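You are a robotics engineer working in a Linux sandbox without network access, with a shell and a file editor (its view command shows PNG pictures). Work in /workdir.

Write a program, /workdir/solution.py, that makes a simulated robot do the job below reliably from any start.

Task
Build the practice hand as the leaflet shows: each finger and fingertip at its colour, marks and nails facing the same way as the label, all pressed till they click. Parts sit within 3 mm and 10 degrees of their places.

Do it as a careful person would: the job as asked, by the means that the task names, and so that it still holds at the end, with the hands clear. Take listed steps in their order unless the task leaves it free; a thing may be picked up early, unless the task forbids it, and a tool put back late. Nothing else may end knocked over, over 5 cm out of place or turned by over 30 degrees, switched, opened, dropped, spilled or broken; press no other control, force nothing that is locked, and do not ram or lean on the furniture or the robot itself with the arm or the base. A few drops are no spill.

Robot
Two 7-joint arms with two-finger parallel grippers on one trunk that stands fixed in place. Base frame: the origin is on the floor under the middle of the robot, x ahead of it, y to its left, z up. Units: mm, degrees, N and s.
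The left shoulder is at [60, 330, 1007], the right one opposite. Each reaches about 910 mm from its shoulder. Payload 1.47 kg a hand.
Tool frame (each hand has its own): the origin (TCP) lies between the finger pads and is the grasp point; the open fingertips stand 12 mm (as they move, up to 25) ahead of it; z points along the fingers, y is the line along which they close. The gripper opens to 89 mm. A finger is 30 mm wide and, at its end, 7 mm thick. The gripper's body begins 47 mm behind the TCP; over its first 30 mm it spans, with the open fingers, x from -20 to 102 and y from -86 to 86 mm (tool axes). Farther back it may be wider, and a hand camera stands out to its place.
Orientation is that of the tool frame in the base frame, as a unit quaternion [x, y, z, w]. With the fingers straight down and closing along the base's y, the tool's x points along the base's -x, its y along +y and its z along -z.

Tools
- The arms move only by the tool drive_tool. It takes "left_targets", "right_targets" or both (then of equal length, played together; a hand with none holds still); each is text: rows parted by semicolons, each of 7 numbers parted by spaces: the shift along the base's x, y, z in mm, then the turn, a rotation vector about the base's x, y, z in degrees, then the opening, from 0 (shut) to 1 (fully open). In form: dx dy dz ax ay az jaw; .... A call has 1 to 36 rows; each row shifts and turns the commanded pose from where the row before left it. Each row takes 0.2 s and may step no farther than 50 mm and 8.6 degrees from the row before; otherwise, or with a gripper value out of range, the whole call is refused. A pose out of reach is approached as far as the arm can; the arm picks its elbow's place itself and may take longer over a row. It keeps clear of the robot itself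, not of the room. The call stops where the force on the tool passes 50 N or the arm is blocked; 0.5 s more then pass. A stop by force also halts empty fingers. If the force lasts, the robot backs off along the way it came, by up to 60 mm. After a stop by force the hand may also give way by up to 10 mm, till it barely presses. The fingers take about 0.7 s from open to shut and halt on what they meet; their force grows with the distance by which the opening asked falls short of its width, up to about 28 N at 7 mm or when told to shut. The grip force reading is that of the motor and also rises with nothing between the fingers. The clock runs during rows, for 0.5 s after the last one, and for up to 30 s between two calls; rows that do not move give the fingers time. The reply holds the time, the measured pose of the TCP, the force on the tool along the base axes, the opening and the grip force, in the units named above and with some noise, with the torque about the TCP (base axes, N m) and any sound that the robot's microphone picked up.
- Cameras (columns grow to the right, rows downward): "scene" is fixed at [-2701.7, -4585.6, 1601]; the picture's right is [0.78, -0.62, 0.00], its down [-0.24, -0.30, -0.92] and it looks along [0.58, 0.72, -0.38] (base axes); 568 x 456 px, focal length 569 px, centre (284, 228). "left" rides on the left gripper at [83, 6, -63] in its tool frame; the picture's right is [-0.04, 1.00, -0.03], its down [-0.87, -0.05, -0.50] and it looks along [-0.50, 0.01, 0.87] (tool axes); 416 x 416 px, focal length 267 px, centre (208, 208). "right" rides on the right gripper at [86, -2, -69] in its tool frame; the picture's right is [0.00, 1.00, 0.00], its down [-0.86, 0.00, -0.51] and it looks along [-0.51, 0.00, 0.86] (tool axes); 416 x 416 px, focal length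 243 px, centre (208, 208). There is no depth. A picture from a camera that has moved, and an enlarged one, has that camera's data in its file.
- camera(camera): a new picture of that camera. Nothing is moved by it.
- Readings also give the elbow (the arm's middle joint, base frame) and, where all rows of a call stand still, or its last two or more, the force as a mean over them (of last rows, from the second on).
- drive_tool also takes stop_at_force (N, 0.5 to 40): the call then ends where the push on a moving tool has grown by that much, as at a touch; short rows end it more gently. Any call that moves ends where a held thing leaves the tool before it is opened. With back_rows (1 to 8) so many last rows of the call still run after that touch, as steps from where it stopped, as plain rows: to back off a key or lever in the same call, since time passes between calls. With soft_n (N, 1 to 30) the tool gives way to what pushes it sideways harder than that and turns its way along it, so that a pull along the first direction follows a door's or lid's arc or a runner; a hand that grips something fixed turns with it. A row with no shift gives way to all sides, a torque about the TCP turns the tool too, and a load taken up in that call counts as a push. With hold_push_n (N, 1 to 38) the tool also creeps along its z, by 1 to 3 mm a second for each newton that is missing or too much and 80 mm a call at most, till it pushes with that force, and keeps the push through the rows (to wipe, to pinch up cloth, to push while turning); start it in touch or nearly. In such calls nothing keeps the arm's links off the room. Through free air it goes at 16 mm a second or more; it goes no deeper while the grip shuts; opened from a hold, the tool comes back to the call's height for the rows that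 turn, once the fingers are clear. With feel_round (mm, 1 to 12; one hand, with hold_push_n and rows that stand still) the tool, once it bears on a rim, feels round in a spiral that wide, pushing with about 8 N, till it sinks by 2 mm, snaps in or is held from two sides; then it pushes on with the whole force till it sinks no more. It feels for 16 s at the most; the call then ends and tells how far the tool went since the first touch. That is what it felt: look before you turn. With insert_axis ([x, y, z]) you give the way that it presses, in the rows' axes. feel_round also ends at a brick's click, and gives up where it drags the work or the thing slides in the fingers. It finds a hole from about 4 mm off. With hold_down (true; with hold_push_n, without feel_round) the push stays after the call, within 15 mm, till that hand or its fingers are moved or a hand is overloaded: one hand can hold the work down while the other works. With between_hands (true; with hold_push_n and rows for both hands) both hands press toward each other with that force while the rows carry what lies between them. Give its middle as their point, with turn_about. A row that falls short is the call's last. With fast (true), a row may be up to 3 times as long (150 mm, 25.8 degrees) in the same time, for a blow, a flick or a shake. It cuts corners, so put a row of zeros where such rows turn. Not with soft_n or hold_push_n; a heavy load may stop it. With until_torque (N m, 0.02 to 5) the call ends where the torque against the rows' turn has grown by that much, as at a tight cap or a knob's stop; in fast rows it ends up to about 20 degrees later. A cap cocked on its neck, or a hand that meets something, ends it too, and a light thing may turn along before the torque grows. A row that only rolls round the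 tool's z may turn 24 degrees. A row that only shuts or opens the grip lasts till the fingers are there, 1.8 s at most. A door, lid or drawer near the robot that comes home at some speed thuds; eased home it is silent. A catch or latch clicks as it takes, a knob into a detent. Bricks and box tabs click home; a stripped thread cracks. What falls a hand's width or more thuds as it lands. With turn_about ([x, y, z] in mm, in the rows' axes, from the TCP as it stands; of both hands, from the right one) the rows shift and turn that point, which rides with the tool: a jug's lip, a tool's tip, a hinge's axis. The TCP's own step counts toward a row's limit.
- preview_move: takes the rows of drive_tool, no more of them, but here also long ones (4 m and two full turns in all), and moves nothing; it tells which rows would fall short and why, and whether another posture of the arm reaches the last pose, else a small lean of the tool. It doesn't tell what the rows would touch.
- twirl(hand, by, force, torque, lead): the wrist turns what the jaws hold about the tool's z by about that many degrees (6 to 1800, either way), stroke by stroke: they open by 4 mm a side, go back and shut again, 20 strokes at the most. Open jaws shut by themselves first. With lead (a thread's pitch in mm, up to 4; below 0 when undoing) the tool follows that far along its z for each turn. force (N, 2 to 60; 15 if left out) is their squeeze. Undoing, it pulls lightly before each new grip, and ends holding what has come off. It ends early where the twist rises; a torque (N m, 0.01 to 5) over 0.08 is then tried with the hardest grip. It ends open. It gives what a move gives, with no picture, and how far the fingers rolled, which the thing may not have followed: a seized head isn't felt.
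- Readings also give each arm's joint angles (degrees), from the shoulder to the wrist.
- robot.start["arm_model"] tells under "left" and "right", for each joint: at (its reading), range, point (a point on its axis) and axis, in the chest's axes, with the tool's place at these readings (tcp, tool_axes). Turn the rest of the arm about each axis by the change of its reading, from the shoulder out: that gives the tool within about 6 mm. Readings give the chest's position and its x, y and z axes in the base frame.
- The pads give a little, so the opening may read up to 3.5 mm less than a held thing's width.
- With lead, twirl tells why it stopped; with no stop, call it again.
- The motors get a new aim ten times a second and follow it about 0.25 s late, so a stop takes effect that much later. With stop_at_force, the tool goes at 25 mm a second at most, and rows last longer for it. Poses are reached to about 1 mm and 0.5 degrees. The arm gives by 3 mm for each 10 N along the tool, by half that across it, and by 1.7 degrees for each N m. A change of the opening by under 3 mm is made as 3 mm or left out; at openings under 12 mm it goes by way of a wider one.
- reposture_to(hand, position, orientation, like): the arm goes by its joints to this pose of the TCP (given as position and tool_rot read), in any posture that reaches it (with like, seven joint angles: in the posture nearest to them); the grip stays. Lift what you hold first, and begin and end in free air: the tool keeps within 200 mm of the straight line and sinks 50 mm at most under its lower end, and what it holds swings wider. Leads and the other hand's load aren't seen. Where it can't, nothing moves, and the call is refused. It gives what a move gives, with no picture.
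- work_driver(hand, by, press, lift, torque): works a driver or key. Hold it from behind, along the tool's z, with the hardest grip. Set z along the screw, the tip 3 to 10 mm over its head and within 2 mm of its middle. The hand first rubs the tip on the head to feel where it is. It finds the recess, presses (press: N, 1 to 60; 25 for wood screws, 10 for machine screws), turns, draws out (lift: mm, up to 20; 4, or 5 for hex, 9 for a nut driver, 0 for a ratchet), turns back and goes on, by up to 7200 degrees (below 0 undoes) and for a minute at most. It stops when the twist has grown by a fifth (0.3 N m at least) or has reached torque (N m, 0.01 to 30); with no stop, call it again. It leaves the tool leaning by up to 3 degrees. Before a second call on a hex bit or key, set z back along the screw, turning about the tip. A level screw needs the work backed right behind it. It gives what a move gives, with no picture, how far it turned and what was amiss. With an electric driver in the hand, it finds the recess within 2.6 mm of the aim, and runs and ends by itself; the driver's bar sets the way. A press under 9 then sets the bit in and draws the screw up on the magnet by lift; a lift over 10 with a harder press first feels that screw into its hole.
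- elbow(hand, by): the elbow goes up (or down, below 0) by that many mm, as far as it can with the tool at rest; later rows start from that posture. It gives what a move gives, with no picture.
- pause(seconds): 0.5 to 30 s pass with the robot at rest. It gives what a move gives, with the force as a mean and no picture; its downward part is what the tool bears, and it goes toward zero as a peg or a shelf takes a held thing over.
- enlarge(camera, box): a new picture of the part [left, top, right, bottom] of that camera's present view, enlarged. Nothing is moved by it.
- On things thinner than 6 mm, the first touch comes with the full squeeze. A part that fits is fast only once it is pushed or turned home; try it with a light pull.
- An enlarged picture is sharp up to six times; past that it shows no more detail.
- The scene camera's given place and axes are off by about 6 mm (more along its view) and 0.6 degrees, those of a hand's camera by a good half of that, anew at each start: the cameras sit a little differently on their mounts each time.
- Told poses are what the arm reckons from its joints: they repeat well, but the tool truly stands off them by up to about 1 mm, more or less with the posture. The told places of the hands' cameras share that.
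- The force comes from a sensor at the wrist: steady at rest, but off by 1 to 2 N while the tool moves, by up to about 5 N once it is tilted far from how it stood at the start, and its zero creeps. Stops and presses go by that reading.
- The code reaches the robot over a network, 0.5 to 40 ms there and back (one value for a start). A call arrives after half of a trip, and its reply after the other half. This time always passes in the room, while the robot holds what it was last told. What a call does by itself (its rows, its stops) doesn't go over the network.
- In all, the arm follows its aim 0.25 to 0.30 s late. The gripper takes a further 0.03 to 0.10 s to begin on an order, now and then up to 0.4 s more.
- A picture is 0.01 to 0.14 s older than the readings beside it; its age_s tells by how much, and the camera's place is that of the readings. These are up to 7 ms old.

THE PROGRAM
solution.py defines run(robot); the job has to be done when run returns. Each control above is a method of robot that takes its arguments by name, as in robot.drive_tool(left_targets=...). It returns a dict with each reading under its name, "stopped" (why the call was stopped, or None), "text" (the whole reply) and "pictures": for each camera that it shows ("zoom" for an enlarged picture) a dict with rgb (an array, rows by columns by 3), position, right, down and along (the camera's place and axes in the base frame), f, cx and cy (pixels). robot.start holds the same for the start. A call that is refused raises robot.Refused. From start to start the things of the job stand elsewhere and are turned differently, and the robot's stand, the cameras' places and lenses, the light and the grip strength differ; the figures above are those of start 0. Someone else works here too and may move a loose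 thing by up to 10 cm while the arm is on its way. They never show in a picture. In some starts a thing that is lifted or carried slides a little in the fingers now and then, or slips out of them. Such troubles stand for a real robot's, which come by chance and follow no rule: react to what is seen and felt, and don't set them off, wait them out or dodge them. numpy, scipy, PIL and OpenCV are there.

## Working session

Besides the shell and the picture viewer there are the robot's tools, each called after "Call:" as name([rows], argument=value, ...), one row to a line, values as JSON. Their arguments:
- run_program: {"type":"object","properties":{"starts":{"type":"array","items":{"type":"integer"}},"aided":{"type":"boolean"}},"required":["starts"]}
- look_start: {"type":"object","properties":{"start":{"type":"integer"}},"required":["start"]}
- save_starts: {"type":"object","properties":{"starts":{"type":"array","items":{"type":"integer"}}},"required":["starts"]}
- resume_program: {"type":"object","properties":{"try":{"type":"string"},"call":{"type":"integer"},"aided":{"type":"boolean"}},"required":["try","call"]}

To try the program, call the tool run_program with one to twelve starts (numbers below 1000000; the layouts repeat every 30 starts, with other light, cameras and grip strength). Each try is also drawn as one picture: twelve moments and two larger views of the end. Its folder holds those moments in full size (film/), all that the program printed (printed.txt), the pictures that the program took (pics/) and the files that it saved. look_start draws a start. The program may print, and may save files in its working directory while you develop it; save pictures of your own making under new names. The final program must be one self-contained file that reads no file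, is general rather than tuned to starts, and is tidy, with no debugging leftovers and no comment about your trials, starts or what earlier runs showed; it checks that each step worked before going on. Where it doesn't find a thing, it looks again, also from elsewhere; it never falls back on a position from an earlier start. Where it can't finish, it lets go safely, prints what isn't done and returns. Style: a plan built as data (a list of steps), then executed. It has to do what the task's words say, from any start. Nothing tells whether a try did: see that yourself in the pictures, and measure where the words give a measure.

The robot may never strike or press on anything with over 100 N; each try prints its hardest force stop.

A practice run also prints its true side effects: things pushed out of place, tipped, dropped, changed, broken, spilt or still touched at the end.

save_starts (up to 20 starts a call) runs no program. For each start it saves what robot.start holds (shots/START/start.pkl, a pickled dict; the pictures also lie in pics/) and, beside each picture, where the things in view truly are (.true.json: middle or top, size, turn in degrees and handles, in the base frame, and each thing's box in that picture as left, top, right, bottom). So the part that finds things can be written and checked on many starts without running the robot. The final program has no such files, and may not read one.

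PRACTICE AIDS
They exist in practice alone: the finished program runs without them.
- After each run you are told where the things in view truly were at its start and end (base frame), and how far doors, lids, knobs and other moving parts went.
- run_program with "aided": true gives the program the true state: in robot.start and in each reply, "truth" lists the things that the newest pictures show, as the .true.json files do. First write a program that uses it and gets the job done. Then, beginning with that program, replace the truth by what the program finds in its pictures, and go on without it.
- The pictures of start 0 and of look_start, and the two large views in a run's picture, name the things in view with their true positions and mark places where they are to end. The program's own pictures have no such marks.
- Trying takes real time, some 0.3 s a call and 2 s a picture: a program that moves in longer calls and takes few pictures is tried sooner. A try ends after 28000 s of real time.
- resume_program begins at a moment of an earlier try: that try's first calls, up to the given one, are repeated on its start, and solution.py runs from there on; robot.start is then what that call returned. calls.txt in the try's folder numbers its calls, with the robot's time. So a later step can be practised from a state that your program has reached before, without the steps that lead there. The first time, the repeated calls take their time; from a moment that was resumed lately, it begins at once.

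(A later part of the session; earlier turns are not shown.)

```bash
cd /workdir && cat src/a_geom.py src/b_views.py src/c_shapes.py src/c_things.py
```

```text
"""Builds the practice hand: palm on the stand, then the fingers, then the fingertips.

The hand cameras find each thing by fitting its shape to the pictures, and map the height of all else on the table.
Each part is then taken home by the cheapest chain of grips, and pressed till it is heard to click.
The steps of the job are listed in PLAN, at the end.

Lengths are in mm, angles in degrees, forces in N. Poses are 4 x 4 matrices.
Every part has its own frame: z runs up along it, and its mark or nail faces -y.
"""
from contextlib import suppress
from copy import copy
from dataclasses import dataclass, replace
from functools import cache
from itertools import combinations, islice, product

import cv2
import numpy as np
from scipy import ndimage
from scipy.optimize import least_squares
from scipy.spatial.transform import Rotation

cv2.setNumThreads(1)
RANDOM = np.random.default_rng(0)


# ---------------------------------------------------------------- geometry

EX, EY, UP = np.eye(3)
TOOL_DOWN = np.diag([1.0, -1.0, -1.0])


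def norm(v):
    return np.linalg.norm(v, axis=-1)


def unit(v):
    v = np.asarray(v, float)
    return v / (norm(v)[..., None] + 1e-12)


def heading(degrees):
    a = np.radians(degrees)
    return np.stack([np.cos(a), np.sin(a), np.zeros_like(a)], -1)


def bearing(v):
    return np.degrees(np.arctan2(v[..., 1], v[..., 0]))


def turn(vector):
    """The rotation matrix of a rotation vector given in degrees."""
    return Rotation.from_rotvec(np.asarray(vector, float), degrees=True).as_matrix()


def rotvec(R):
    return Rotation.from_matrix(R).as_rotvec(degrees=True)


def axes(z, x):
    """The frame whose z is given and whose x lies as near to the given one as it can."""
    z = unit(z)
    x = unit(x - z * np.sum(z * x, -1, keepdims=True))
    z = np.broadcast_to(z, x.shape)
    return np.stack([x, np.cross(z, x), z], -1)


def pose(p=(0, 0, 0), R=np.eye(3)):
    p, R = np.asarray(p, float), np.asarray(R, float)
    T = np.zeros(np.broadcast_shapes(p.shape[:-1], R.shape[:-2]) + (4, 4))
    T[..., :3, :3], T[..., :3, 3], T[..., 3, 3] = R, p, 1
    return T


def spun(degrees, p=(0, 0, 0)):
    """Poses that are turned about z alone."""
    return pose(p, turn(np.asarray(degrees, float)[..., None] * UP))


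def invert(T):
    R = np.swapaxes(T[..., :3, :3], -1, -2)
    return pose(-(R @ T[..., :3, 3:])[..., 0], R)


def place(T, points):
    """Points (n, 3) of a frame, carried by its pose or poses."""
    return np.asarray(points, float) @ np.swapaxes(T[..., :3, :3], -1, -2) + T[..., None, :3, 3]


def point(T, p):
    return place(T, [p])[..., 0, :]


def shifted(T, by):
    return pose(T[..., :3, 3] + by, T[..., :3, :3])


def apart(A, B):
    """Distance and angle between two poses."""
    return norm(A[:3, 3] - B[:3, 3]), norm(rotvec(A[:3, :3].T @ B[:3, :3]))


def halfway(A, B):
    return pose((A + B)[:3, 3] / 2, A[:3, :3] @ turn(rotvec(A[:3, :3].T @ B[:3, :3]) / 2))


def lattice(*ranges):
    return np.stack(np.meshgrid(*ranges, indexing='ij'), -1).reshape(-1, len(ranges)).astype(float)


# ---------------------------------------------------------------- the arms

SIDES = ('left', 'right')
OTHER = {'left': 'right', 'right': 'left'}
SHOULDER = {'left': np.array([60.0, 330, 1007]), 'right': np.array([60.0, -330, 1007])}
MIRROR = {'left': np.array([-1, 1, -1, 1, -1, 1, -1]), 'right': np.ones(7)}
UPPER_ARM, UPPER_BEND = np.hypot(52.5, 293), np.arctan2(52.5, 293)
FOREARM, FORE_BEND = np.hypot(77.5, 342.5), np.arctan2(77.5, 342.5)
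STRAIGHT_ELBOW = np.degrees(UPPER_BEND + FORE_BEND)
TOOL_LENGTH, WRIST_OFFSET = 247, 76
JOINT_AXES, JOINT_ZEROS = (UP, EY, UP, EY, -UP, EY, -UP), (0, 0, 0, 180, 0, 0, 0)
LINKS = (0, 0, 0), (0, 0, 0), (52.5, 0, 293), (77.5, 0, 0), (0, 0, -342.5), (WRIST_OFFSET, 0, 0), (0, 0, -TOOL_LENGTH)
FULL_OPENING = 89


def tool_poses(side, joints):
    T = pose(SHOULDER[side])
    for axis, link, angles in zip(JOINT_AXES, LINKS, (joints * MIRROR[side] - JOINT_ZEROS).T):
        T = T @ pose(R=turn(angles[:, None] * axis)) @ pose(link)
    return T @ pose(R=TOOL_DOWN)


def wrist_tipping(joints):
    """Whether the wrist is nearly straight or bent back, so that it may flip as the tool turns."""
    return (joints[..., 5] < 20) | (abs(joints[..., 4]) > 100)


@dataclass
class Posture:
    """Elbow-up postures for a stack of tool poses."""
    joints: np.ndarray
    spare: np.ndarray
    twist: np.ndarray
    wrist: np.ndarray
    forearm: np.ndarray

    def ease(self, grace=0):
        """How far each posture is from a stretched arm, a folded one or the last joint's end; below 0 is out."""
        return grace + np.min([self.spare - 2 + 6 * grace, 2 * (160 - abs(self.twist)), 3 * (160 - self.joints[:, 3])], 0)


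def posture(side, T):
    """How that arm stands to reach each of these tool poses with its elbow up."""
    T = T.reshape(-1, 4, 4)
    x, z = T[:, :3, 0], T[:, :3, 2]
    flange = T[:, :3, 3] - TOOL_LENGTH * z - SHOULDER[side]
    fore = unit(flange * [1, 1, 0]) - 0.3 * UP
    for _ in range(6):
        outward = unit(fore - z * np.sum(fore * z, 1)[:, None])
        wrist = flange - WRIST_OFFSET * outward
        span = np.clip(norm(wrist), 120, UPPER_ARM + FOREARM - 0.01)
        lean = np.arctan2(norm(wrist[:, :2]), wrist[:, 2])
        upper = lean - UPPER_BEND - np.arccos((UPPER_ARM**2 + span**2 - FOREARM**2) / (2 * UPPER_ARM * span))
        lower = lean + FORE_BEND + np.arccos((FOREARM**2 + span**2 - UPPER_ARM**2) / (2 * FOREARM * span))
        radial = unit(wrist * [1, 1, 0])
        fore = radial * np.sin(lower)[:, None] + UP * np.cos(lower)[:, None]

    def angle(a, b, about):
        return np.arctan2(np.sum(np.cross(a, b) * about, 1), np.sum(a * b, 1))

    joints = np.stack([np.arctan2(wrist[:, 1], wrist[:, 0]), upper, 0 * upper, lower - upper,
                       angle(np.cross(UP, radial), np.cross(outward, z), fore),
                       np.arccos(np.clip(np.sum(fore * z, 1), -1, 1)), angle(outward, x, z)], 1)
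    return Posture(np.degrees(joints) * MIRROR[side], UPPER_ARM + FOREARM - norm(wrist), twist(side, T),
                   wrist + SHOULDER[side], fore)


def lean_and_yaw(T):
    """A tool's turn as a yaw about the vertical, followed by a lean from pointing straight down."""
    axis = np.cross(-UP, T[..., :3, 2])
    lean = unit(axis) * np.degrees(np.arctan2(norm(axis), -T[..., 2, 2]))[..., None]
    return lean, bearing((turn(-lean) @ T[..., :3, :3])[..., 0])


def twist(side, T):
    """The tool's yaw against the arm that reaches out to it."""
    return (lean_and_yaw(T)[1] - bearing(T[..., :3, 3] - SHOULDER[side]) + 180) % 360 - 180


def glide(side, A, B, step):
    """Tool poses along the straight line from A to B, rolling the way that the last joint allows."""
    ends = np.array([A, B])
    lean, yaw = lean_and_yaw(ends)[0], twist(side, ends) + bearing(ends[:, :3, 3] - SHOULDER[side])
    ends = np.column_stack([ends[:, :3, 3], lean, yaw])
    change = ends[1] - ends[0]
    count = np.ceil(max(1, norm(change[:3]) / step, (norm(change[3:6]) + abs(change[6])) / 8.2))
    way = ends[0] + np.arange(1, count + 1)[:, None] / count * change
    return within_reach(side, pose(way[:, :3], turn(way[:, 3:6]) @ turn(way[:, 6:] * UP) @ TOOL_DOWN))


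def reach_to(points):
    """How far out from the nearer shoulder these points lie."""
    return np.min([norm((points - shoulder)[..., :2]) for shoulder in SHOULDER.values()], 0)


def within_reach(side, T):
    """These tool poses, where the arm falls short of them leaned back toward the shoulder, and drawn in a little."""
    for _ in range(20):
        lack = np.maximum(2 - posture(side, T).spare, 0).reshape(*T.shape[:-2], 1)
        if lack.max() < 0.05:
            break
        inward = lack * unit(SHOULDER[side] - point(T, -TOOL_LENGTH * UP))
        lean = np.degrees(0.9 * np.cross(inward, T[..., :3, 2]) / TOOL_LENGTH)
        T = pose(T[..., :3, 3] + inward * [0.1, 0.1, 0], turn(lean) @ T[..., :3, :3])
    return T


def drawn_in(side, T):
    """An easy pose near this one: higher, nearer the shoulder, and with the tool straight down."""
    out = (T[:3, 3] - SHOULDER[side]) * [1, 1, 0]
    yaw = bearing(out) + np.clip(twist(side, T), -140, 140)
    return pose(T[:3, 3] + unit(out) * (np.clip(norm(out), 450, 620) - norm(out)) + 40 * UP, turn(yaw * UP) @ TOOL_DOWN)


# ---------------------------------------------------------------- pictures

def sample(image, at, outside=0.0):
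    """The image's values at any array of (column, row) places."""
    flat = np.clip(at.reshape(-1, 2), -9, 9999).astype(np.float32)
    grid = np.concatenate([flat, np.zeros((-len(flat) % 512 or 512, 2), np.float32)]).reshape(-1, 512, 2)
    values = cv2.remap(image, grid, None, cv2.INTER_LINEAR, borderValue=(outside,) * 4)
    return values.reshape((-1,) + image.shape[2:])[:len(flat)].reshape(at.shape[:-1] + image.shape[2:])


def blur(image, sigma):
    return cv2.GaussianBlur(image, (0, 0), sigma)


def camera_pose(picture):
    return pose(picture['position'], axes(np.array(picture['along']), np.array(picture['right'])))


class View:
    """A picture from a hand's camera, how that hand stood, and the load that it held."""

    def __init__(self, picture, side=None, tool=None, opening=None, correction=np.eye(4)):
        self.side, self.tool, self.opening = side, tool, opening
        self.rgb = np.ascontiguousarray(picture['rgb'], np.uint8)
        self.size = np.array(self.rgb.shape[1::-1])
        self.f, self.centre = picture['f'], np.array([picture['cx'], picture['cy']]) - 0.5
        self.told = camera_pose(picture)
        self.camera = self.told @ correction
        self.share, self.load = None, []

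    @property
    def eye(self):
        return self.camera[:3, 3]

    def pixels(self, local):
        return self.centre + self.f * local[..., :2] / np.maximum(local[..., 2:], 1)

    def project(self, points):
        return self.pixels((points - self.eye) @ self.camera[:3, :3])

    def shows(self, points, border=0):
        at = self.project(points)
        return np.all((at > border) & (at < self.size - 1 - border), -1)

    def glimpses(self, middles, radius):
        """Whether some of a ball about each of these points is in the picture."""
        depth = (middles - self.eye) @ self.camera[:3, 2:3]
        return (depth[..., 0] > 20) & self.shows(middles, -0.7 * radius * self.f / np.maximum(depth, 20))

    def sightlines(self, at):
        """Directions through these pixels in the camera's axes, one unit deep."""
        return np.concatenate([(at - self.centre) / self.f, np.ones(at.shape[:-1] + (1,))], -1)

    def on_level(self, at, z):
        return meet_level(self.camera, self.sightlines(at), z)


def meet_level(camera, sightlines, z):
    rays = (camera[..., :3, :3] @ sightlines[..., None])[..., 0]
    return camera[..., :3, 3] + rays * ((z - camera[..., 2, 3]) / np.minimum(rays[..., 2], -1e-3))[..., None]


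# ---------------------------------------------------------------- shapes

COLOURS = ('red', 'yellow', 'teal', 'purple', 'pink')
MATERIALS = COLOURS + ('cream', 'board', 'grey', 'black', 'white', 'hole', 'table', 'glare')


class Shape:
    """Smooth patches of one material each, given as (material, triangles)."""

    def __init__(self, patches):
        self.patches = patches
        self.corners = np.concatenate([triangles for _, triangles in patches])
        self.patch = np.repeat(np.arange(len(patches)), [len(triangles) for _, triangles in patches])
        self.material = np.array([MATERIALS.index(name) for name, _ in patches])[self.patch]
        self.ahead = np.where(self.material == MATERIALS.index('hole'), 1.5, 0)
        self.low, self.high = self.corners.min((0, 1)), self.corners.max((0, 1))
        self.middle, self.radius = (self.low + self.high) / 2, norm(self.high - self.low) / 2


def oval(z, half_x, half_y, corner, x=0, y=0, steps=7):
    """A level rectangle with rounded corners."""
    corner = min(corner, half_x, half_y)
    quarters = [corner * heading(np.linspace(0, 90, steps) + 90 * k) + [sx * (half_x - corner), sy * (half_y - corner), 0]
                for k, (sx, sy) in enumerate([(1, 1), (-1, 1), (-1, -1), (1, -1)])]
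    return np.concatenate(quarters) + [x, y, z]


def circle(z, radius, steps=32):
    return radius * heading(np.arange(steps) * 360 / steps) + z * UP


def rectangle(z, half_x, half_y, x=0, y=0):
    return oval(z, half_x, half_y, 0, x, y, steps=1)


def sheet(rows):
    rows = np.asarray(rows)
    a, b, c, d = rows[:-1, :-1], rows[:-1, 1:], rows[1:, 1:], rows[1:, :-1]
    return np.concatenate([np.stack(corners, -2).reshape(-1, 3, 3) for corners in ((a, b, c), (a, c, d))])


def tube(rings):
    return sheet([np.vstack([ring, ring[:1]]) for ring in rings])


def lid(ring):
    return np.stack([np.broadcast_to(ring.mean(0), ring.shape), ring, np.roll(ring, -1, 0)], 1)


def solid(material, rings):
    return [(material, tube(rings)), (material, lid(rings[-1])), (material, lid(rings[0][::-1]))]


def prism(material, rings):
    rings = np.array(rings)
    return [(material, sheet(rings[:, [k - 1, k]])) for k in range(4)] + solid(material, rings)[1:]


def block(material, low, high):
    (x, y, _), (half_x, half_y, _) = np.add(low, high) / 2, np.subtract(high, low) / 2
    return prism(material, [rectangle(z, half_x, half_y, x, y) for z in (low[2], high[2])])


def peg(material, half_x, half_y, root, end, chamfer, x=0, y=0):
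    way = 1 if end > root else -1
    return prism(material, [rectangle(z, half_x - cut, half_y - cut, x, y)
                            for z, cut in ((root, 0), (end - way * chamfer, 0), (end, chamfer))][::way])


def arc(z, radius, half_angle, y=0, steps=9):
    """A level arc on the front side."""
    return radius * heading(np.linspace(-half_angle, half_angle, steps) - 90) + [0, y, z]


def finger_reach(opening):
    """How far the gripper's finger tips stand ahead of the tool's origin."""
    return np.sqrt(57**2 - (opening / 2 - 8.2)**2) - 32


def finger_boxes(opening):
    """The gripper's fingers as boxes in the tool's frame, two of each: pads, their mounts, then the links."""
    tip, gap = finger_reach(opening), opening / 2 + 0.5
    boxes = [((-14.8, gap, tip - 38), (14.8, gap + 7.5, tip)), ((-8, gap + 7, tip - 60), (8, gap + 13.7, tip - 10)),
             ((-10, gap + 3, tip - 60), (10, gap + 17, tip - 31)), ((-10, gap + 4, -50), (10, gap + 30, tip - 44)),
             ((-10, 14, -60), (10, 54 + 0.36 * opening, tip - 56))]
    return np.sort([np.multiply(box, (1, side, 1)) for box in boxes for side in (1, -1)], 1)


def boxes_shape(boxes):
    return Shape([('black', np.concatenate([face for box in boxes for _, face in block('black', *box)]))])


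# ---------------------------------------------------------------- the kit

FINGER_LENGTH = {'red': 34, 'yellow': 50, 'teal': 59, 'purple': 54, 'pink': 39}
SOCKETS = {'red': (-67, 0, 68), 'yellow': (-34.5, 0, 112), 'teal': (-11.5, 0, 112),
           'purple': (11.5, 0, 112), 'pink': (34.5, 0, 112)}
RACK_HOLES = [(x, 40, 19) for x in range(-100, 101, 50)]
BOARD_THICKNESS = 6
FOOT_RADIUS, FOOT_HEIGHT = 62, 18
PALM_POST = Shape(block('grey', (-29, -6, 0), (29, 6, 18)))
UPRIGHT = np.eye(3)[None]
ON_ITS_SIDE = turn(90 * EX) @ turn(np.arange(0, 360, 15)[:, None] * UP)


def finger_shape(colour):
    length = FINGER_LENGTH[colour]
    heights, radii = length * np.array([0, 0.37, 0.5, 0.58, 0.66, 1]), (9.05, 8.55, 9, 7.9, 8.7, 8)
    mark = sheet([arc(z, np.interp(z, heights, radii) + 0.15, 47) for z in (2.1, 14)])
    return Shape(solid('cream', list(map(circle, heights, radii))) + [(colour, mark)]
                 + peg(colour, 4.2, 2.95, 0, -12, 1) + peg(colour, 3.25, 1.9, length, length + 8.9, 0.65))


def tip_shape(colour):
    nail = [np.vstack([arc(z, 8.6, half_angle), arc(z, 7.6, half_angle)[::-1]])
            for z, half_angle in ((3.3, 32), (8.5, 62), (18, 64), (26.2, 54), (32.1, 31), (35, 8))]
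    return Shape(solid('cream', list(map(circle, (0, 15.2, 20.2, 23.5), (8, 8, 6.65, 3.1))))
                 + [(colour, tube(nail)), ('hole', lid(rectangle(0, 3.6, 2.3)[::-1]))])


def palm_shape():
    body = ((0, 27.9, 18.8), (18, 27.3, 19), (28, 28.7, 18.3), (45, 36.6, 17.5), (62, 43.1, 16.2),
            (80, 46.1, 15), (100, 47.2, 13.3), (112, 46.8, 12))
    ball = ((26, 8, 6.7, -20.6), (40, 20, 14, -39.3), (52, 23.3, 13.3, -53.9), (68, 16.5, 11.1, -63.6))
    return Shape(solid('cream', [oval(z, half_x, half_y, half_y) for z, half_x, half_y in body])
                 + solid('cream', [oval(z, half_x, half_y, half_y, x) for z, half_x, half_y, x in ball])
                 + [('hole', lid(rectangle(z, 4.7, 3.2, x))) for x, _, z in SOCKETS.values()]
                 + [('hole', lid(rectangle(0, 12.2, 7.2)[::-1]))])


def stand_shape():
    foot = (0, FOOT_RADIUS), (FOOT_HEIGHT - 3.5, FOOT_RADIUS), (FOOT_HEIGHT, FOOT_RADIUS - 3.8)
    return Shape(solid('black', [circle(z, radius, 48) for z, radius in foot])
                 + solid('grey', [oval(z, 29, 20, 18) for z in (FOOT_HEIGHT, 23)]) + peg('grey', 11.8, 6.7, 23, 46, 0.9)
                 + [('white', lid(rectangle(FOOT_HEIGHT + 0.2, 32.3, 8.3, 0, -36.1)))])


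def rack_shape():
    """The pink board, with its bar of holes for the fingers and its pins for the fingertips."""
    return Shape(solid('board', [oval(z, 135, 85, 12) for z in (0, BOARD_THICKNESS)])
                 + solid('grey', [oval(z, 118, 12.3, 2, 0, 40) for z in (BOARD_THICKNESS, 19)])
                 + [face for x, y, _ in RACK_HOLES for face in peg('grey', 3, 1.8, BOARD_THICKNESS, 13, 0.3, x, -y)]
                 + [('hole', lid(rectangle(z, 5, 3.45, x, y))) for x, y, z in RACK_HOLES])


def palm_board_shape():
    return Shape(solid('grey', [oval(z, 90, 60, 12) for z in (0, BOARD_THICKNESS)]))


@dataclass(eq=False)
class Thing:
    """Something on the table. A part belongs at its seat on its base, and goes that deep in.

    The signs tell where to look for it: (material, width of a square, least share of that square)."""
    name: str
    kind: str
    shape: Shape
    signs: list
    rests: np.ndarray
    base: object = None
    seat: tuple = None
    depth: float = 0
    pose: np.ndarray = None
    fitted: bool = False

    def __post_init__(self):
        corners = self.shape.corners.reshape(-1, 3)
        self.hull = corners[np.unique((corners @ lattice(*[range(-2, 3)] * 3).T).argmax(0))]
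        self.flat, self.round = self.base is None, self.kind in ('finger', 'tip')

    @property
    def middle(self):
        return point(self.pose, self.shape.middle)

    @property
    def upright(self):
        return self.pose[2, 2] > 0.93

    @property
    def lying(self):
        return self.round and not self.upright

    @property
    def home(self):
        return self.base.pose @ pose(self.seat)

    def spans(self, points):
        """Whether these points lie over this board."""
        return np.all(abs((points - self.pose[:3, 3]) @ self.pose[:3, :2]) < self.shape.high[:2], -1)


def kit():
    """All known things by name, in the order in which they are best looked for."""
    stand = Thing('stand', 'stand', stand_shape(), [('white', 8, 0.6), ('black', 45, 0.5)], UPRIGHT, fitted=True)
    palm = Thing('palm', 'palm', palm_shape(), [('cream', 16, 0.85)], turn([0 * EX, 93 * EX, -93 * EX]), stand, (0, 0, 24), 22)
    things = [Thing('rack', 'board', rack_shape(), [('board', 30, 0.9)], UPRIGHT), stand, palm,
              Thing('palm board', 'board', palm_board_shape(), [('grey', 25, 0.8)], UPRIGHT)]
    rests = np.concatenate([ON_ITS_SIDE, UPRIGHT.repeat(12, 0)])
    fingers = [Thing(f'{colour} finger', 'finger', finger_shape(colour), [(colour, 2, 0.4), ('cream', 22, 0.08)], rests,
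                     palm, SOCKETS[colour], 12) for colour in COLOURS]
    tips = [Thing(f'{colour} tip', 'tip', tip_shape(colour), finger.signs, rests, finger, (0, 0, FINGER_LENGTH[colour]), 9)
            for colour, finger in zip(COLOURS, fingers)]
    return {thing.name: thing for thing in things + fingers + tips}
```

```bash
cd /workdir && cat src/h_scene.py src/i_room.py
```

```text
# ---------------------------------------------------------------- what is where

FOUND, CONFIRMED, FAINT = 0.4, 0.3, 0.17
CLUTTER_STEP, CLUTTER_TALL, CLUTTER_TOP = 5, 200, 280


def cells(points):
    """Row and column of each point in the zone's maps of square millimetres."""
    at = np.clip(points[..., :2] - ZONE[0] + 0.5, 0, ZONE[1] - ZONE[0] - 1).astype(int)
    return at[..., 0], at[..., 1]


def disc(radius):
    steps = np.arange(-int(radius), int(radius) + 1)
    return np.uint8(steps[:, None]**2 + steps**2 <= radius**2)


def heights_of(triangles, floor):
    """A map of the zone with the height of whatever is uppermost."""
    heights, tops = np.full((ZONE[1] - ZONE[0]).astype(int), floor, np.float32), triangles[..., 2].max(1)
    corners = np.rint(16 * (triangles[..., :2] - ZONE[0])[..., ::-1]).astype(np.int32, order='C')
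    for k in np.argsort(tops):
        cv2.fillConvexPoly(heights, corners[k], max(float(tops[k]), floor), shift=4)
    return heights


class Scene:
    """The table, the known things on it, and the height of all else that stands there."""

    def __init__(self, table):
        self.table, self.things = table, kit()
        self.grid = zone_grid(CLUTTER_STEP, 0)
        self.clutter = np.full(self.grid.shape[:2], CLUTTER_TOP, np.float32)
        self.bare = np.zeros(self.grid.shape[:2])
        self.litter = np.zeros((ZONE[1] - ZONE[0]).astype(int), np.float32)
        self.inland = self.held = None

    def known(self, but=()):
        return [thing for thing in self.things.values() if thing.pose is not None and thing not in (*but, self.held)]

    def whole(self, thing):
        """This thing and all that it is fitted to, as one."""
        if not thing.fitted:
            return thing
        stand = self.things['stand']
        return replace(stand, shape=Shape([(material, place(invert(stand.pose) @ part.pose, triangles))
                                           for part in self.members(stand) for material, triangles in part.shape.patches]))

    def members(self, thing):
        return [other for other in self.things.values() if other.fitted] if thing.kind == 'stand' else [thing]

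    def put(self, thing, T):
        """Notes a thing's new pose. What is fitted to it, or rests on the rack, goes along."""
        if thing.name == 'rack' and thing.pose is not None and max(apart(thing.pose, T)) > 5:
            for part in self.known():
                if part.round and thing.spans(part.middle):
                    part.pose = T @ invert(thing.pose) @ part.pose
        self.things[thing.name].pose = T
        for part in self.members(thing)[1:]:
            part.pose = part.home

    def ground(self, points):
        """The height of the table, a board or the stand's foot under these points."""
        height = np.full(points.shape[:-1], self.table)
        for thing in self.known():
            if thing.kind == 'board':
                height[thing.spans(points)] = self.table + BOARD_THICKNESS
            elif thing.kind == 'stand':
                height[norm((points - thing.pose[:3, 3])[..., :2]) < FOOT_RADIUS - 2] = self.table + FOOT_HEIGHT
        return height

    def built_up(self):
        """Where in the clutter map something wide and tall stands."""
        return np.uint8(cv2.morphologyEx(self.clutter, cv2.MORPH_OPEN, disc(7)) > CLUTTER_TALL)

    def at_hand(self, points, near=None):
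        """Whether these points lie over the open part of the table that the arms reach, and near that point if one is given."""
        built_up = self.built_up()[tuple(k // CLUTTER_STEP for k in cells(points))] > 0
        close = near is None or norm((points - near)[..., :2]) < 135
        return ~built_up & close & (self.inland[cells(points)] > -25) & (reach_to(points) < 840)

    def gap(self, thing, poses):
        points = place(poses, thing.hull)
        return (points[..., 2] - (self.table if thing.flat else self.ground(points))).min(-1)

    def depths(self, view, things):
        layers = [render(view, thing.shape, thing.pose)[1] + 5 * (thing.kind == 'board')
                  for thing in things if view.glimpses(thing.middle, thing.shape.radius)]
        return np.min(layers + [np.full(view.size[::-1], NOTHING)], 0)

    def cover(self, view, but):
        """For each pixel, how deep the nearest of the gripper's fingers and the other things lies."""
        hand = render(view, boxes_shape(finger_boxes(view.opening)), view.tool)[1]
        others = self.known(but) + ([] if self.held in but else view.load)
        return np.minimum(cv2.erode(hand, disc(view.f / 160)), self.depths(view, others))

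    def covers(self, thing, views):
        """The same for all that may hide this thing in each of the views, glare included."""
        return [self.cover(view, self.members(thing)) * (cv2.erode(view.share[..., MATERIALS.index('glare')], disc(1)) < 128)
                for view in views]

    def settle(self, thing, T, views, covers, leeway=None, frame=np.eye(3), trust=0, rivals=()):
        """The best pose near T, and its score. The more T is trusted, the better a farther or turned pose has to be."""
        leeway = leeway or ((12, 12, 1, 0.1, 0.1, 10) if thing.flat else (8, 8, 2, 15, 15, 20))
        wide = 3 + thing.shape.radius / 18
        narrow = (wide / 3, 1.2, 0.7)
        fits = [fit(thing.shape, T, views, covers, leeway, frame, reaches)
                for reaches in (narrow, (wide, wide, wide / 2, *narrow))]
        if thing.round or not trust:
            turned = fits[1][0] @ spun(range(30, 360, 30) if thing.round else [180])
            rivals = sorted([*turned, *rivals], key=lambda T: -agreement(thing, T, views, covers))
            fits += [fit(thing.shape, rival, views, covers, leeway, frame, (wide / 2, *narrow))
                     for rival in rivals[:1 if len(views) > 1 else 6]]
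        scores = np.array([(agreement(thing, T, views, covers) + support) / 2 for T, support in fits])
        best = np.argmax(scores - trust * np.minimum(np.arange(len(fits)), 2))
        return fits[best][0], scores[best]

    def search(self, thing, views, near=None):
        """A thing's likeliest pose and its score: at rest, anywhere or near a point, or askew where it was perched."""
        solids = [other for other in self.known(self.members(thing)) if not other.flat]
        covers = self.covers(thing, views)
        free = [cover * (self.depths(view, solids) >= NOTHING) for view, cover in zip(views, covers)]
        perched = thing.pose is not None and self.gap(thing, thing.pose) > 4

        def worth(poses):
            total, most = evidence(thing.shape, poses, views, free)
            middles, gap = point(poses, thing.shape.middle), abs(self.gap(thing, poses))
            if perched:
                gap = np.minimum(gap, norm(middles - thing.middle) / 3)
            return total / (most + 1.5 * thing.shape.radius**2) - 0.3 * np.log1p((gap / 15)**2) - ~self.at_hand(middles, near)

        poses, found = guesses(thing, views, free, self, near), [(None, -1)]
        if perched:
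            askew = pose(RANDOM.normal(0, 4, (900, 3)), turn(RANDOM.normal(0, 25, (900, 3))))
            poses = np.concatenate([poses, thing.pose @ askew])
        poses = climb(thing, poses, worth) if len(poses) else poses
        while len(poses) and len(found) < 5 and (len(found) == 1 or worth(poses[:1])[0] > 0.1):
            middles = point(poses, thing.shape.middle)
            showing = [k for k, view in enumerate(views) if view.glimpses(middles[0], thing.shape.radius)]
            found.append(self.settle(thing, poses[0], [views[k] for k in showing], [covers[k] for k in showing]))
            poses = poses[norm(place(poses, thing.hull) - place(poses[0], thing.hull)).mean(1) > 0.3 * thing.shape.radius]
        return max(found, key=lambda pair: pair[1])

    def sweep(self, thing):
        """Clears the maps of litter and low clutter where this thing lies."""
        here = cv2.dilate(heights_of(place(thing.pose, thing.shape.corners), 0), disc(12)) > 0
        self.litter[here] = self.clutter[here[::CLUTTER_STEP, ::CLUTTER_STEP] & (self.clutter < CLUTTER_TALL)] = 0

    def accept(self, thing, T, score, least):
        if score > least:
            self.put(thing, T)
            self.sweep(replace(thing, pose=T))
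        return score > least

    def find(self, thing, views, near=None):
        """Notes where these views show the thing, and tells whether they do."""
        return self.accept(thing, *self.search(thing, views, near), CONFIRMED if thing.flat else FOUND)

    def confirm(self, thing, views, least=CONFIRMED):
        """Refines the thing's pose, and tells whether it is still about where it was."""
        return self.accept(thing, *self.settle(thing, thing.pose, views, self.covers(thing, views), trust=0.015), least)

    def locate(self, thing, views, near):
        """Tells whether these views show the thing: plainly where it was, or near that point, or else faintly where it was."""
        if thing.pose is None:
            return self.find(thing, views, near)
        least = CONFIRMED if thing.kind in ('stand', 'palm') else FAINT
        return self.confirm(thing, views, FOUND) or self.find(thing, views, near) or self.confirm(thing, views, least)

    def refine(self, base, views):
        """Refines the pose of a base that has not moved: first as a part of the whole, and then by itself."""
        whole = self.whole(base)
        self.put(whole, fit(whole.shape, self.things[whole.name].pose, views, self.covers(whole, views), (3, 3, 1, 0.3, 0.3, 3),
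                            reaches=(2.5, 1.5, 0.9, 0.6))[0])
        if not base.flat:
            base.pose = fit(base.shape, base.pose, views[:1], self.covers(base, views[:1]), (0.6, 0.6, 0.4, 0.5, 0.5, 1.5),
                            reaches=(1.5, 0.9, 0.6), slip=1e-4)[0]

    def take_in(self, views):
        """Finds the table's edge, the big things and the clutter in the first, wide views."""
        for view in views:
            self.carve(view)
        self.find_table_edge()
        for name in 'rack', 'stand':
            self.find(self.things[name], views)
        if self.find(self.things['palm'], views):
            self.find(self.things['palm board'], views, self.things['palm'].middle)
        for view in views:
            self.carve(view)
        self.find_litter(views)

    def find_litter(self, views):
        """Notes small things that lie where most views don't show the table, and takes them to be as high as they are wide."""
        points, votes = zone_grid(1, self.table + 5), 0
        for view in views:
            plain = view.share[..., [MATERIALS.index('table'), MATERIALS.index('glare')]].max(-1)
            votes += sample(np.float32(1 - plain / 90) * (self.cover(view, ()) >= NOTHING), view.project(points))
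        litter = cv2.morphologyEx(np.uint8((votes > 1.3) & (self.inland > 10)), cv2.MORPH_OPEN, disc(1.5))
        litter = cv2.morphologyEx(litter, cv2.MORPH_CLOSE, disc(9))
        self.litter = np.minimum(2.5 * cv2.distanceTransform(litter, cv2.DIST_L2, 3), 40)
        for thing in self.known():
            self.sweep(thing)

    def note_litter(self, centre):
        self.litter[norm(zone_grid(1, centre[2]) - centre) < 15] = 30

    def carve(self, view):
        """Clears the clutter map wherever the view looks through to the table or to a known thing."""
        pixels = lattice(*map(range, view.size)).reshape(*view.size, 2).swapaxes(0, 1)
        depth = (view.on_level(pixels, self.table) - view.eye) @ view.camera[:3, 2]
        hand = self.cover(view, self.known()) < NOTHING
        bare = cv2.blur(view.share[..., MATERIALS.index('table')], window(view, self.table, 7).shape) > 150
        plain = bare & ~hand
        for thing in self.known():
            face, near = render(view, thing.shape, thing.pose)
            front = (face >= 0) & (near < depth)
            plain[front], bare[front], depth[front] = True, False, near[front]
        plain = cv2.morphologyEx(plain.astype(np.uint8), cv2.MORPH_CLOSE, window(view, self.table, 7))
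        # Fine print is speckled too, but only in narrow patches.
        plain &= cv2.dilate(cv2.erode(plain, window(view, self.table, 32)), window(view, self.table, 70))
        depth = np.where((plain > 0) & ~hand, depth, 0).astype(np.float32)
        for height in range(0, CLUTTER_TOP, 8):
            points = self.grid + (self.table + height) * UP
            ahead = (points - view.eye) @ view.camera[:3, 2]
            clear = (ahead > 20) & (sample(depth, view.project(points)) > ahead - 8)
            self.clutter[clear] = np.minimum(self.clutter[clear], height)
        self.bare += sample(np.where(bare, 1, plain - 1.0).astype(np.float32) * ~hand, view.project(self.grid + self.table * UP))

    def find_table_edge(self):
        """Notes, for each place in the zone, how far it lies behind the table's front edge."""
        votes, best = np.sign(self.bare).ravel(), []
        for direction in heading(np.arange(-40.0, 41)):
            along = self.grid.reshape(-1, 3) @ direction
            order = np.argsort(-along)
            behind = np.cumsum(np.where(votes > 0, 1, 0.4 * votes)[order])
            best.append((behind.max(), along[order][behind.argmax()], direction))
        _, edge, direction = max(best, key=lambda entry: entry[0])
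        self.inland = (zone_grid(1, 0) @ direction - edge).astype(np.float32)
        self.clutter[self.grid @ direction < edge + 12] = 0

    def relief(self, but=()):
        """A map of the height of everything on the table, but for those things."""
        things = self.known(but)
        triangles = [place(thing.pose, thing.shape.corners) for thing in things]
        triangles += [place(thing.pose, PALM_POST.corners) for thing in things if thing.name == 'palm board']
        heights = heights_of(np.concatenate(triangles), self.table)
        clutter = cv2.morphologyEx(cv2.medianBlur(self.clutter, 3), cv2.MORPH_CLOSE, disc(2.5))
        # A tall thing may overhang its low rim.
        clutter[(cv2.dilate(self.built_up(), disc(14)) > 0) & (clutter > 60)] = CLUTTER_TOP
        clutter = cv2.resize(clutter, heights.shape[::-1], interpolation=cv2.INTER_NEAREST)
        return np.maximum(heights, self.table + np.maximum(clutter, self.litter), dtype=np.float32)


# ---------------------------------------------------------------- room for the arm

# The gripper's body, its neck, the block at its back and the camera, as boxes in the tool's frame.
BODY = np.array([((-20, -50, -78), (30, 50, -47)), ((-38, -48, -170), (40, 48, -79)), ((-60, -18, -122), (-38, 18, -80)),
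                 ((30, -24, -100), (102, 28, -52)), ((102, -24, -96), (110, 28, -64))])


def hull_points(boxes, step):
    """Points on the boxes' faces, but for the faces that look along y, which always stand upright."""
    points = []
    for low, high in boxes:
        grid = lattice(*(np.linspace(a, b, int(np.ceil((b - a) / step)) + 1) for a, b in zip(low, high)))
        points.append(grid[((grid == low) | (grid == high))[:, ::2].any(1)])
    return np.concatenate(points).astype(np.float32)


@cache
def gripper_points(width, opening):
    """Points on the gripper as it moves between two openings, in groups by the gap that they keep sideways."""
    shut, wide = finger_boxes(width), finger_boxes(opening)
    shut[:, 0, 1], shut[:, 1, 1] = np.minimum(shut, wide)[:, 0, 1], np.maximum(shut, wide)[:, 1, 1]
    return [(hull_points(BODY, 14), 7), (hull_points(shut[4:], 8), 4), (hull_points(shut[:4], 4), 1)]


class Room:
    """The free space above a map of heights."""

    def __init__(self, relief):
        self.relief, self.grown = relief, {}

    def above(self, points, gap):
        """How far each set of points lies above all that is within that gap of it."""
        if gap not in self.grown:
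            self.grown[gap] = cv2.dilate(self.relief, disc(gap) if gap < 10 else np.ones((2 * gap, 2 * gap), np.uint8))
        return (points[..., 2] - self.grown[gap][cells(points)]).min(-1)

    def clearance(self, poses, points, gap):
        """The same for these points as they are carried by each of the poses."""
        batches = np.array_split(poses.reshape(-1, 4, 4), poses.size // 1600 + 1)
        return np.concatenate([self.above(place(batch, points), gap) for batch in batches]).reshape(poses.shape[:-2])

    def headroom(self, tools, width, opening, more=0):
        """How far the gripper could sink from each of these poses."""
        return np.min([self.clearance(tools, points, gap + more) - gap // 4
                       for points, gap in gripper_points(round(width), round(opening))], 0)

    def arm_headroom(self, side, tools):
        arm = posture(side, tools)
        forearm = arm.wrist[:, None] - arm.forearm[:, None] * np.arange(0, 250, 60)[:, None]
        points = np.concatenate([place(tools, lattice([0], [0], (-200, -247, -290))), forearm], 1)
        return np.minimum(self.above(points, 26) - 55, self.above(points, 48) - 38)

    def widest(self, T, width, most=16):
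        """The opening with which to go round something of that width at this pose."""
        least = min(self.headroom(T, width, width + 5), 1) - 0.3
        return next(min(width + more, FULL_OPENING) for more in (most, 8 + most / 2, 16, 12, 9, 7, 5)
                    if more == 5 or self.headroom(T, width, min(width + 2 * more - 5, 110)) >= least)

    def spare(self, side, tools, openings, load):
        """How far a travelling arm and its load could sink from each of these poses."""
        return np.min([self.headroom(tools, *openings, 11), self.clearance(tools, load, 14),
                       self.arm_headroom(side, tools) + 10], 0)

    def way(self, side, stops, openings, load):
        """Tool poses through these stops, raised so that the gripper and its load pass over everything."""
        path = np.concatenate([stops[:1]] + [glide(side, A, B, 24) for A, B in zip(stops, stops[1:])])
        for _ in range(2):
            z = path[:, 2, 3] + np.maximum(14 - self.spare(side, path, openings, load), 0)
            for _ in range(len(z)**2):
                z[1:-1] = np.maximum(z[1:-1], (z[:-2] + z[2:]) / 2)
            path[:, 2, 3] = z
            path = within_reach(side, path)
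        return path
```

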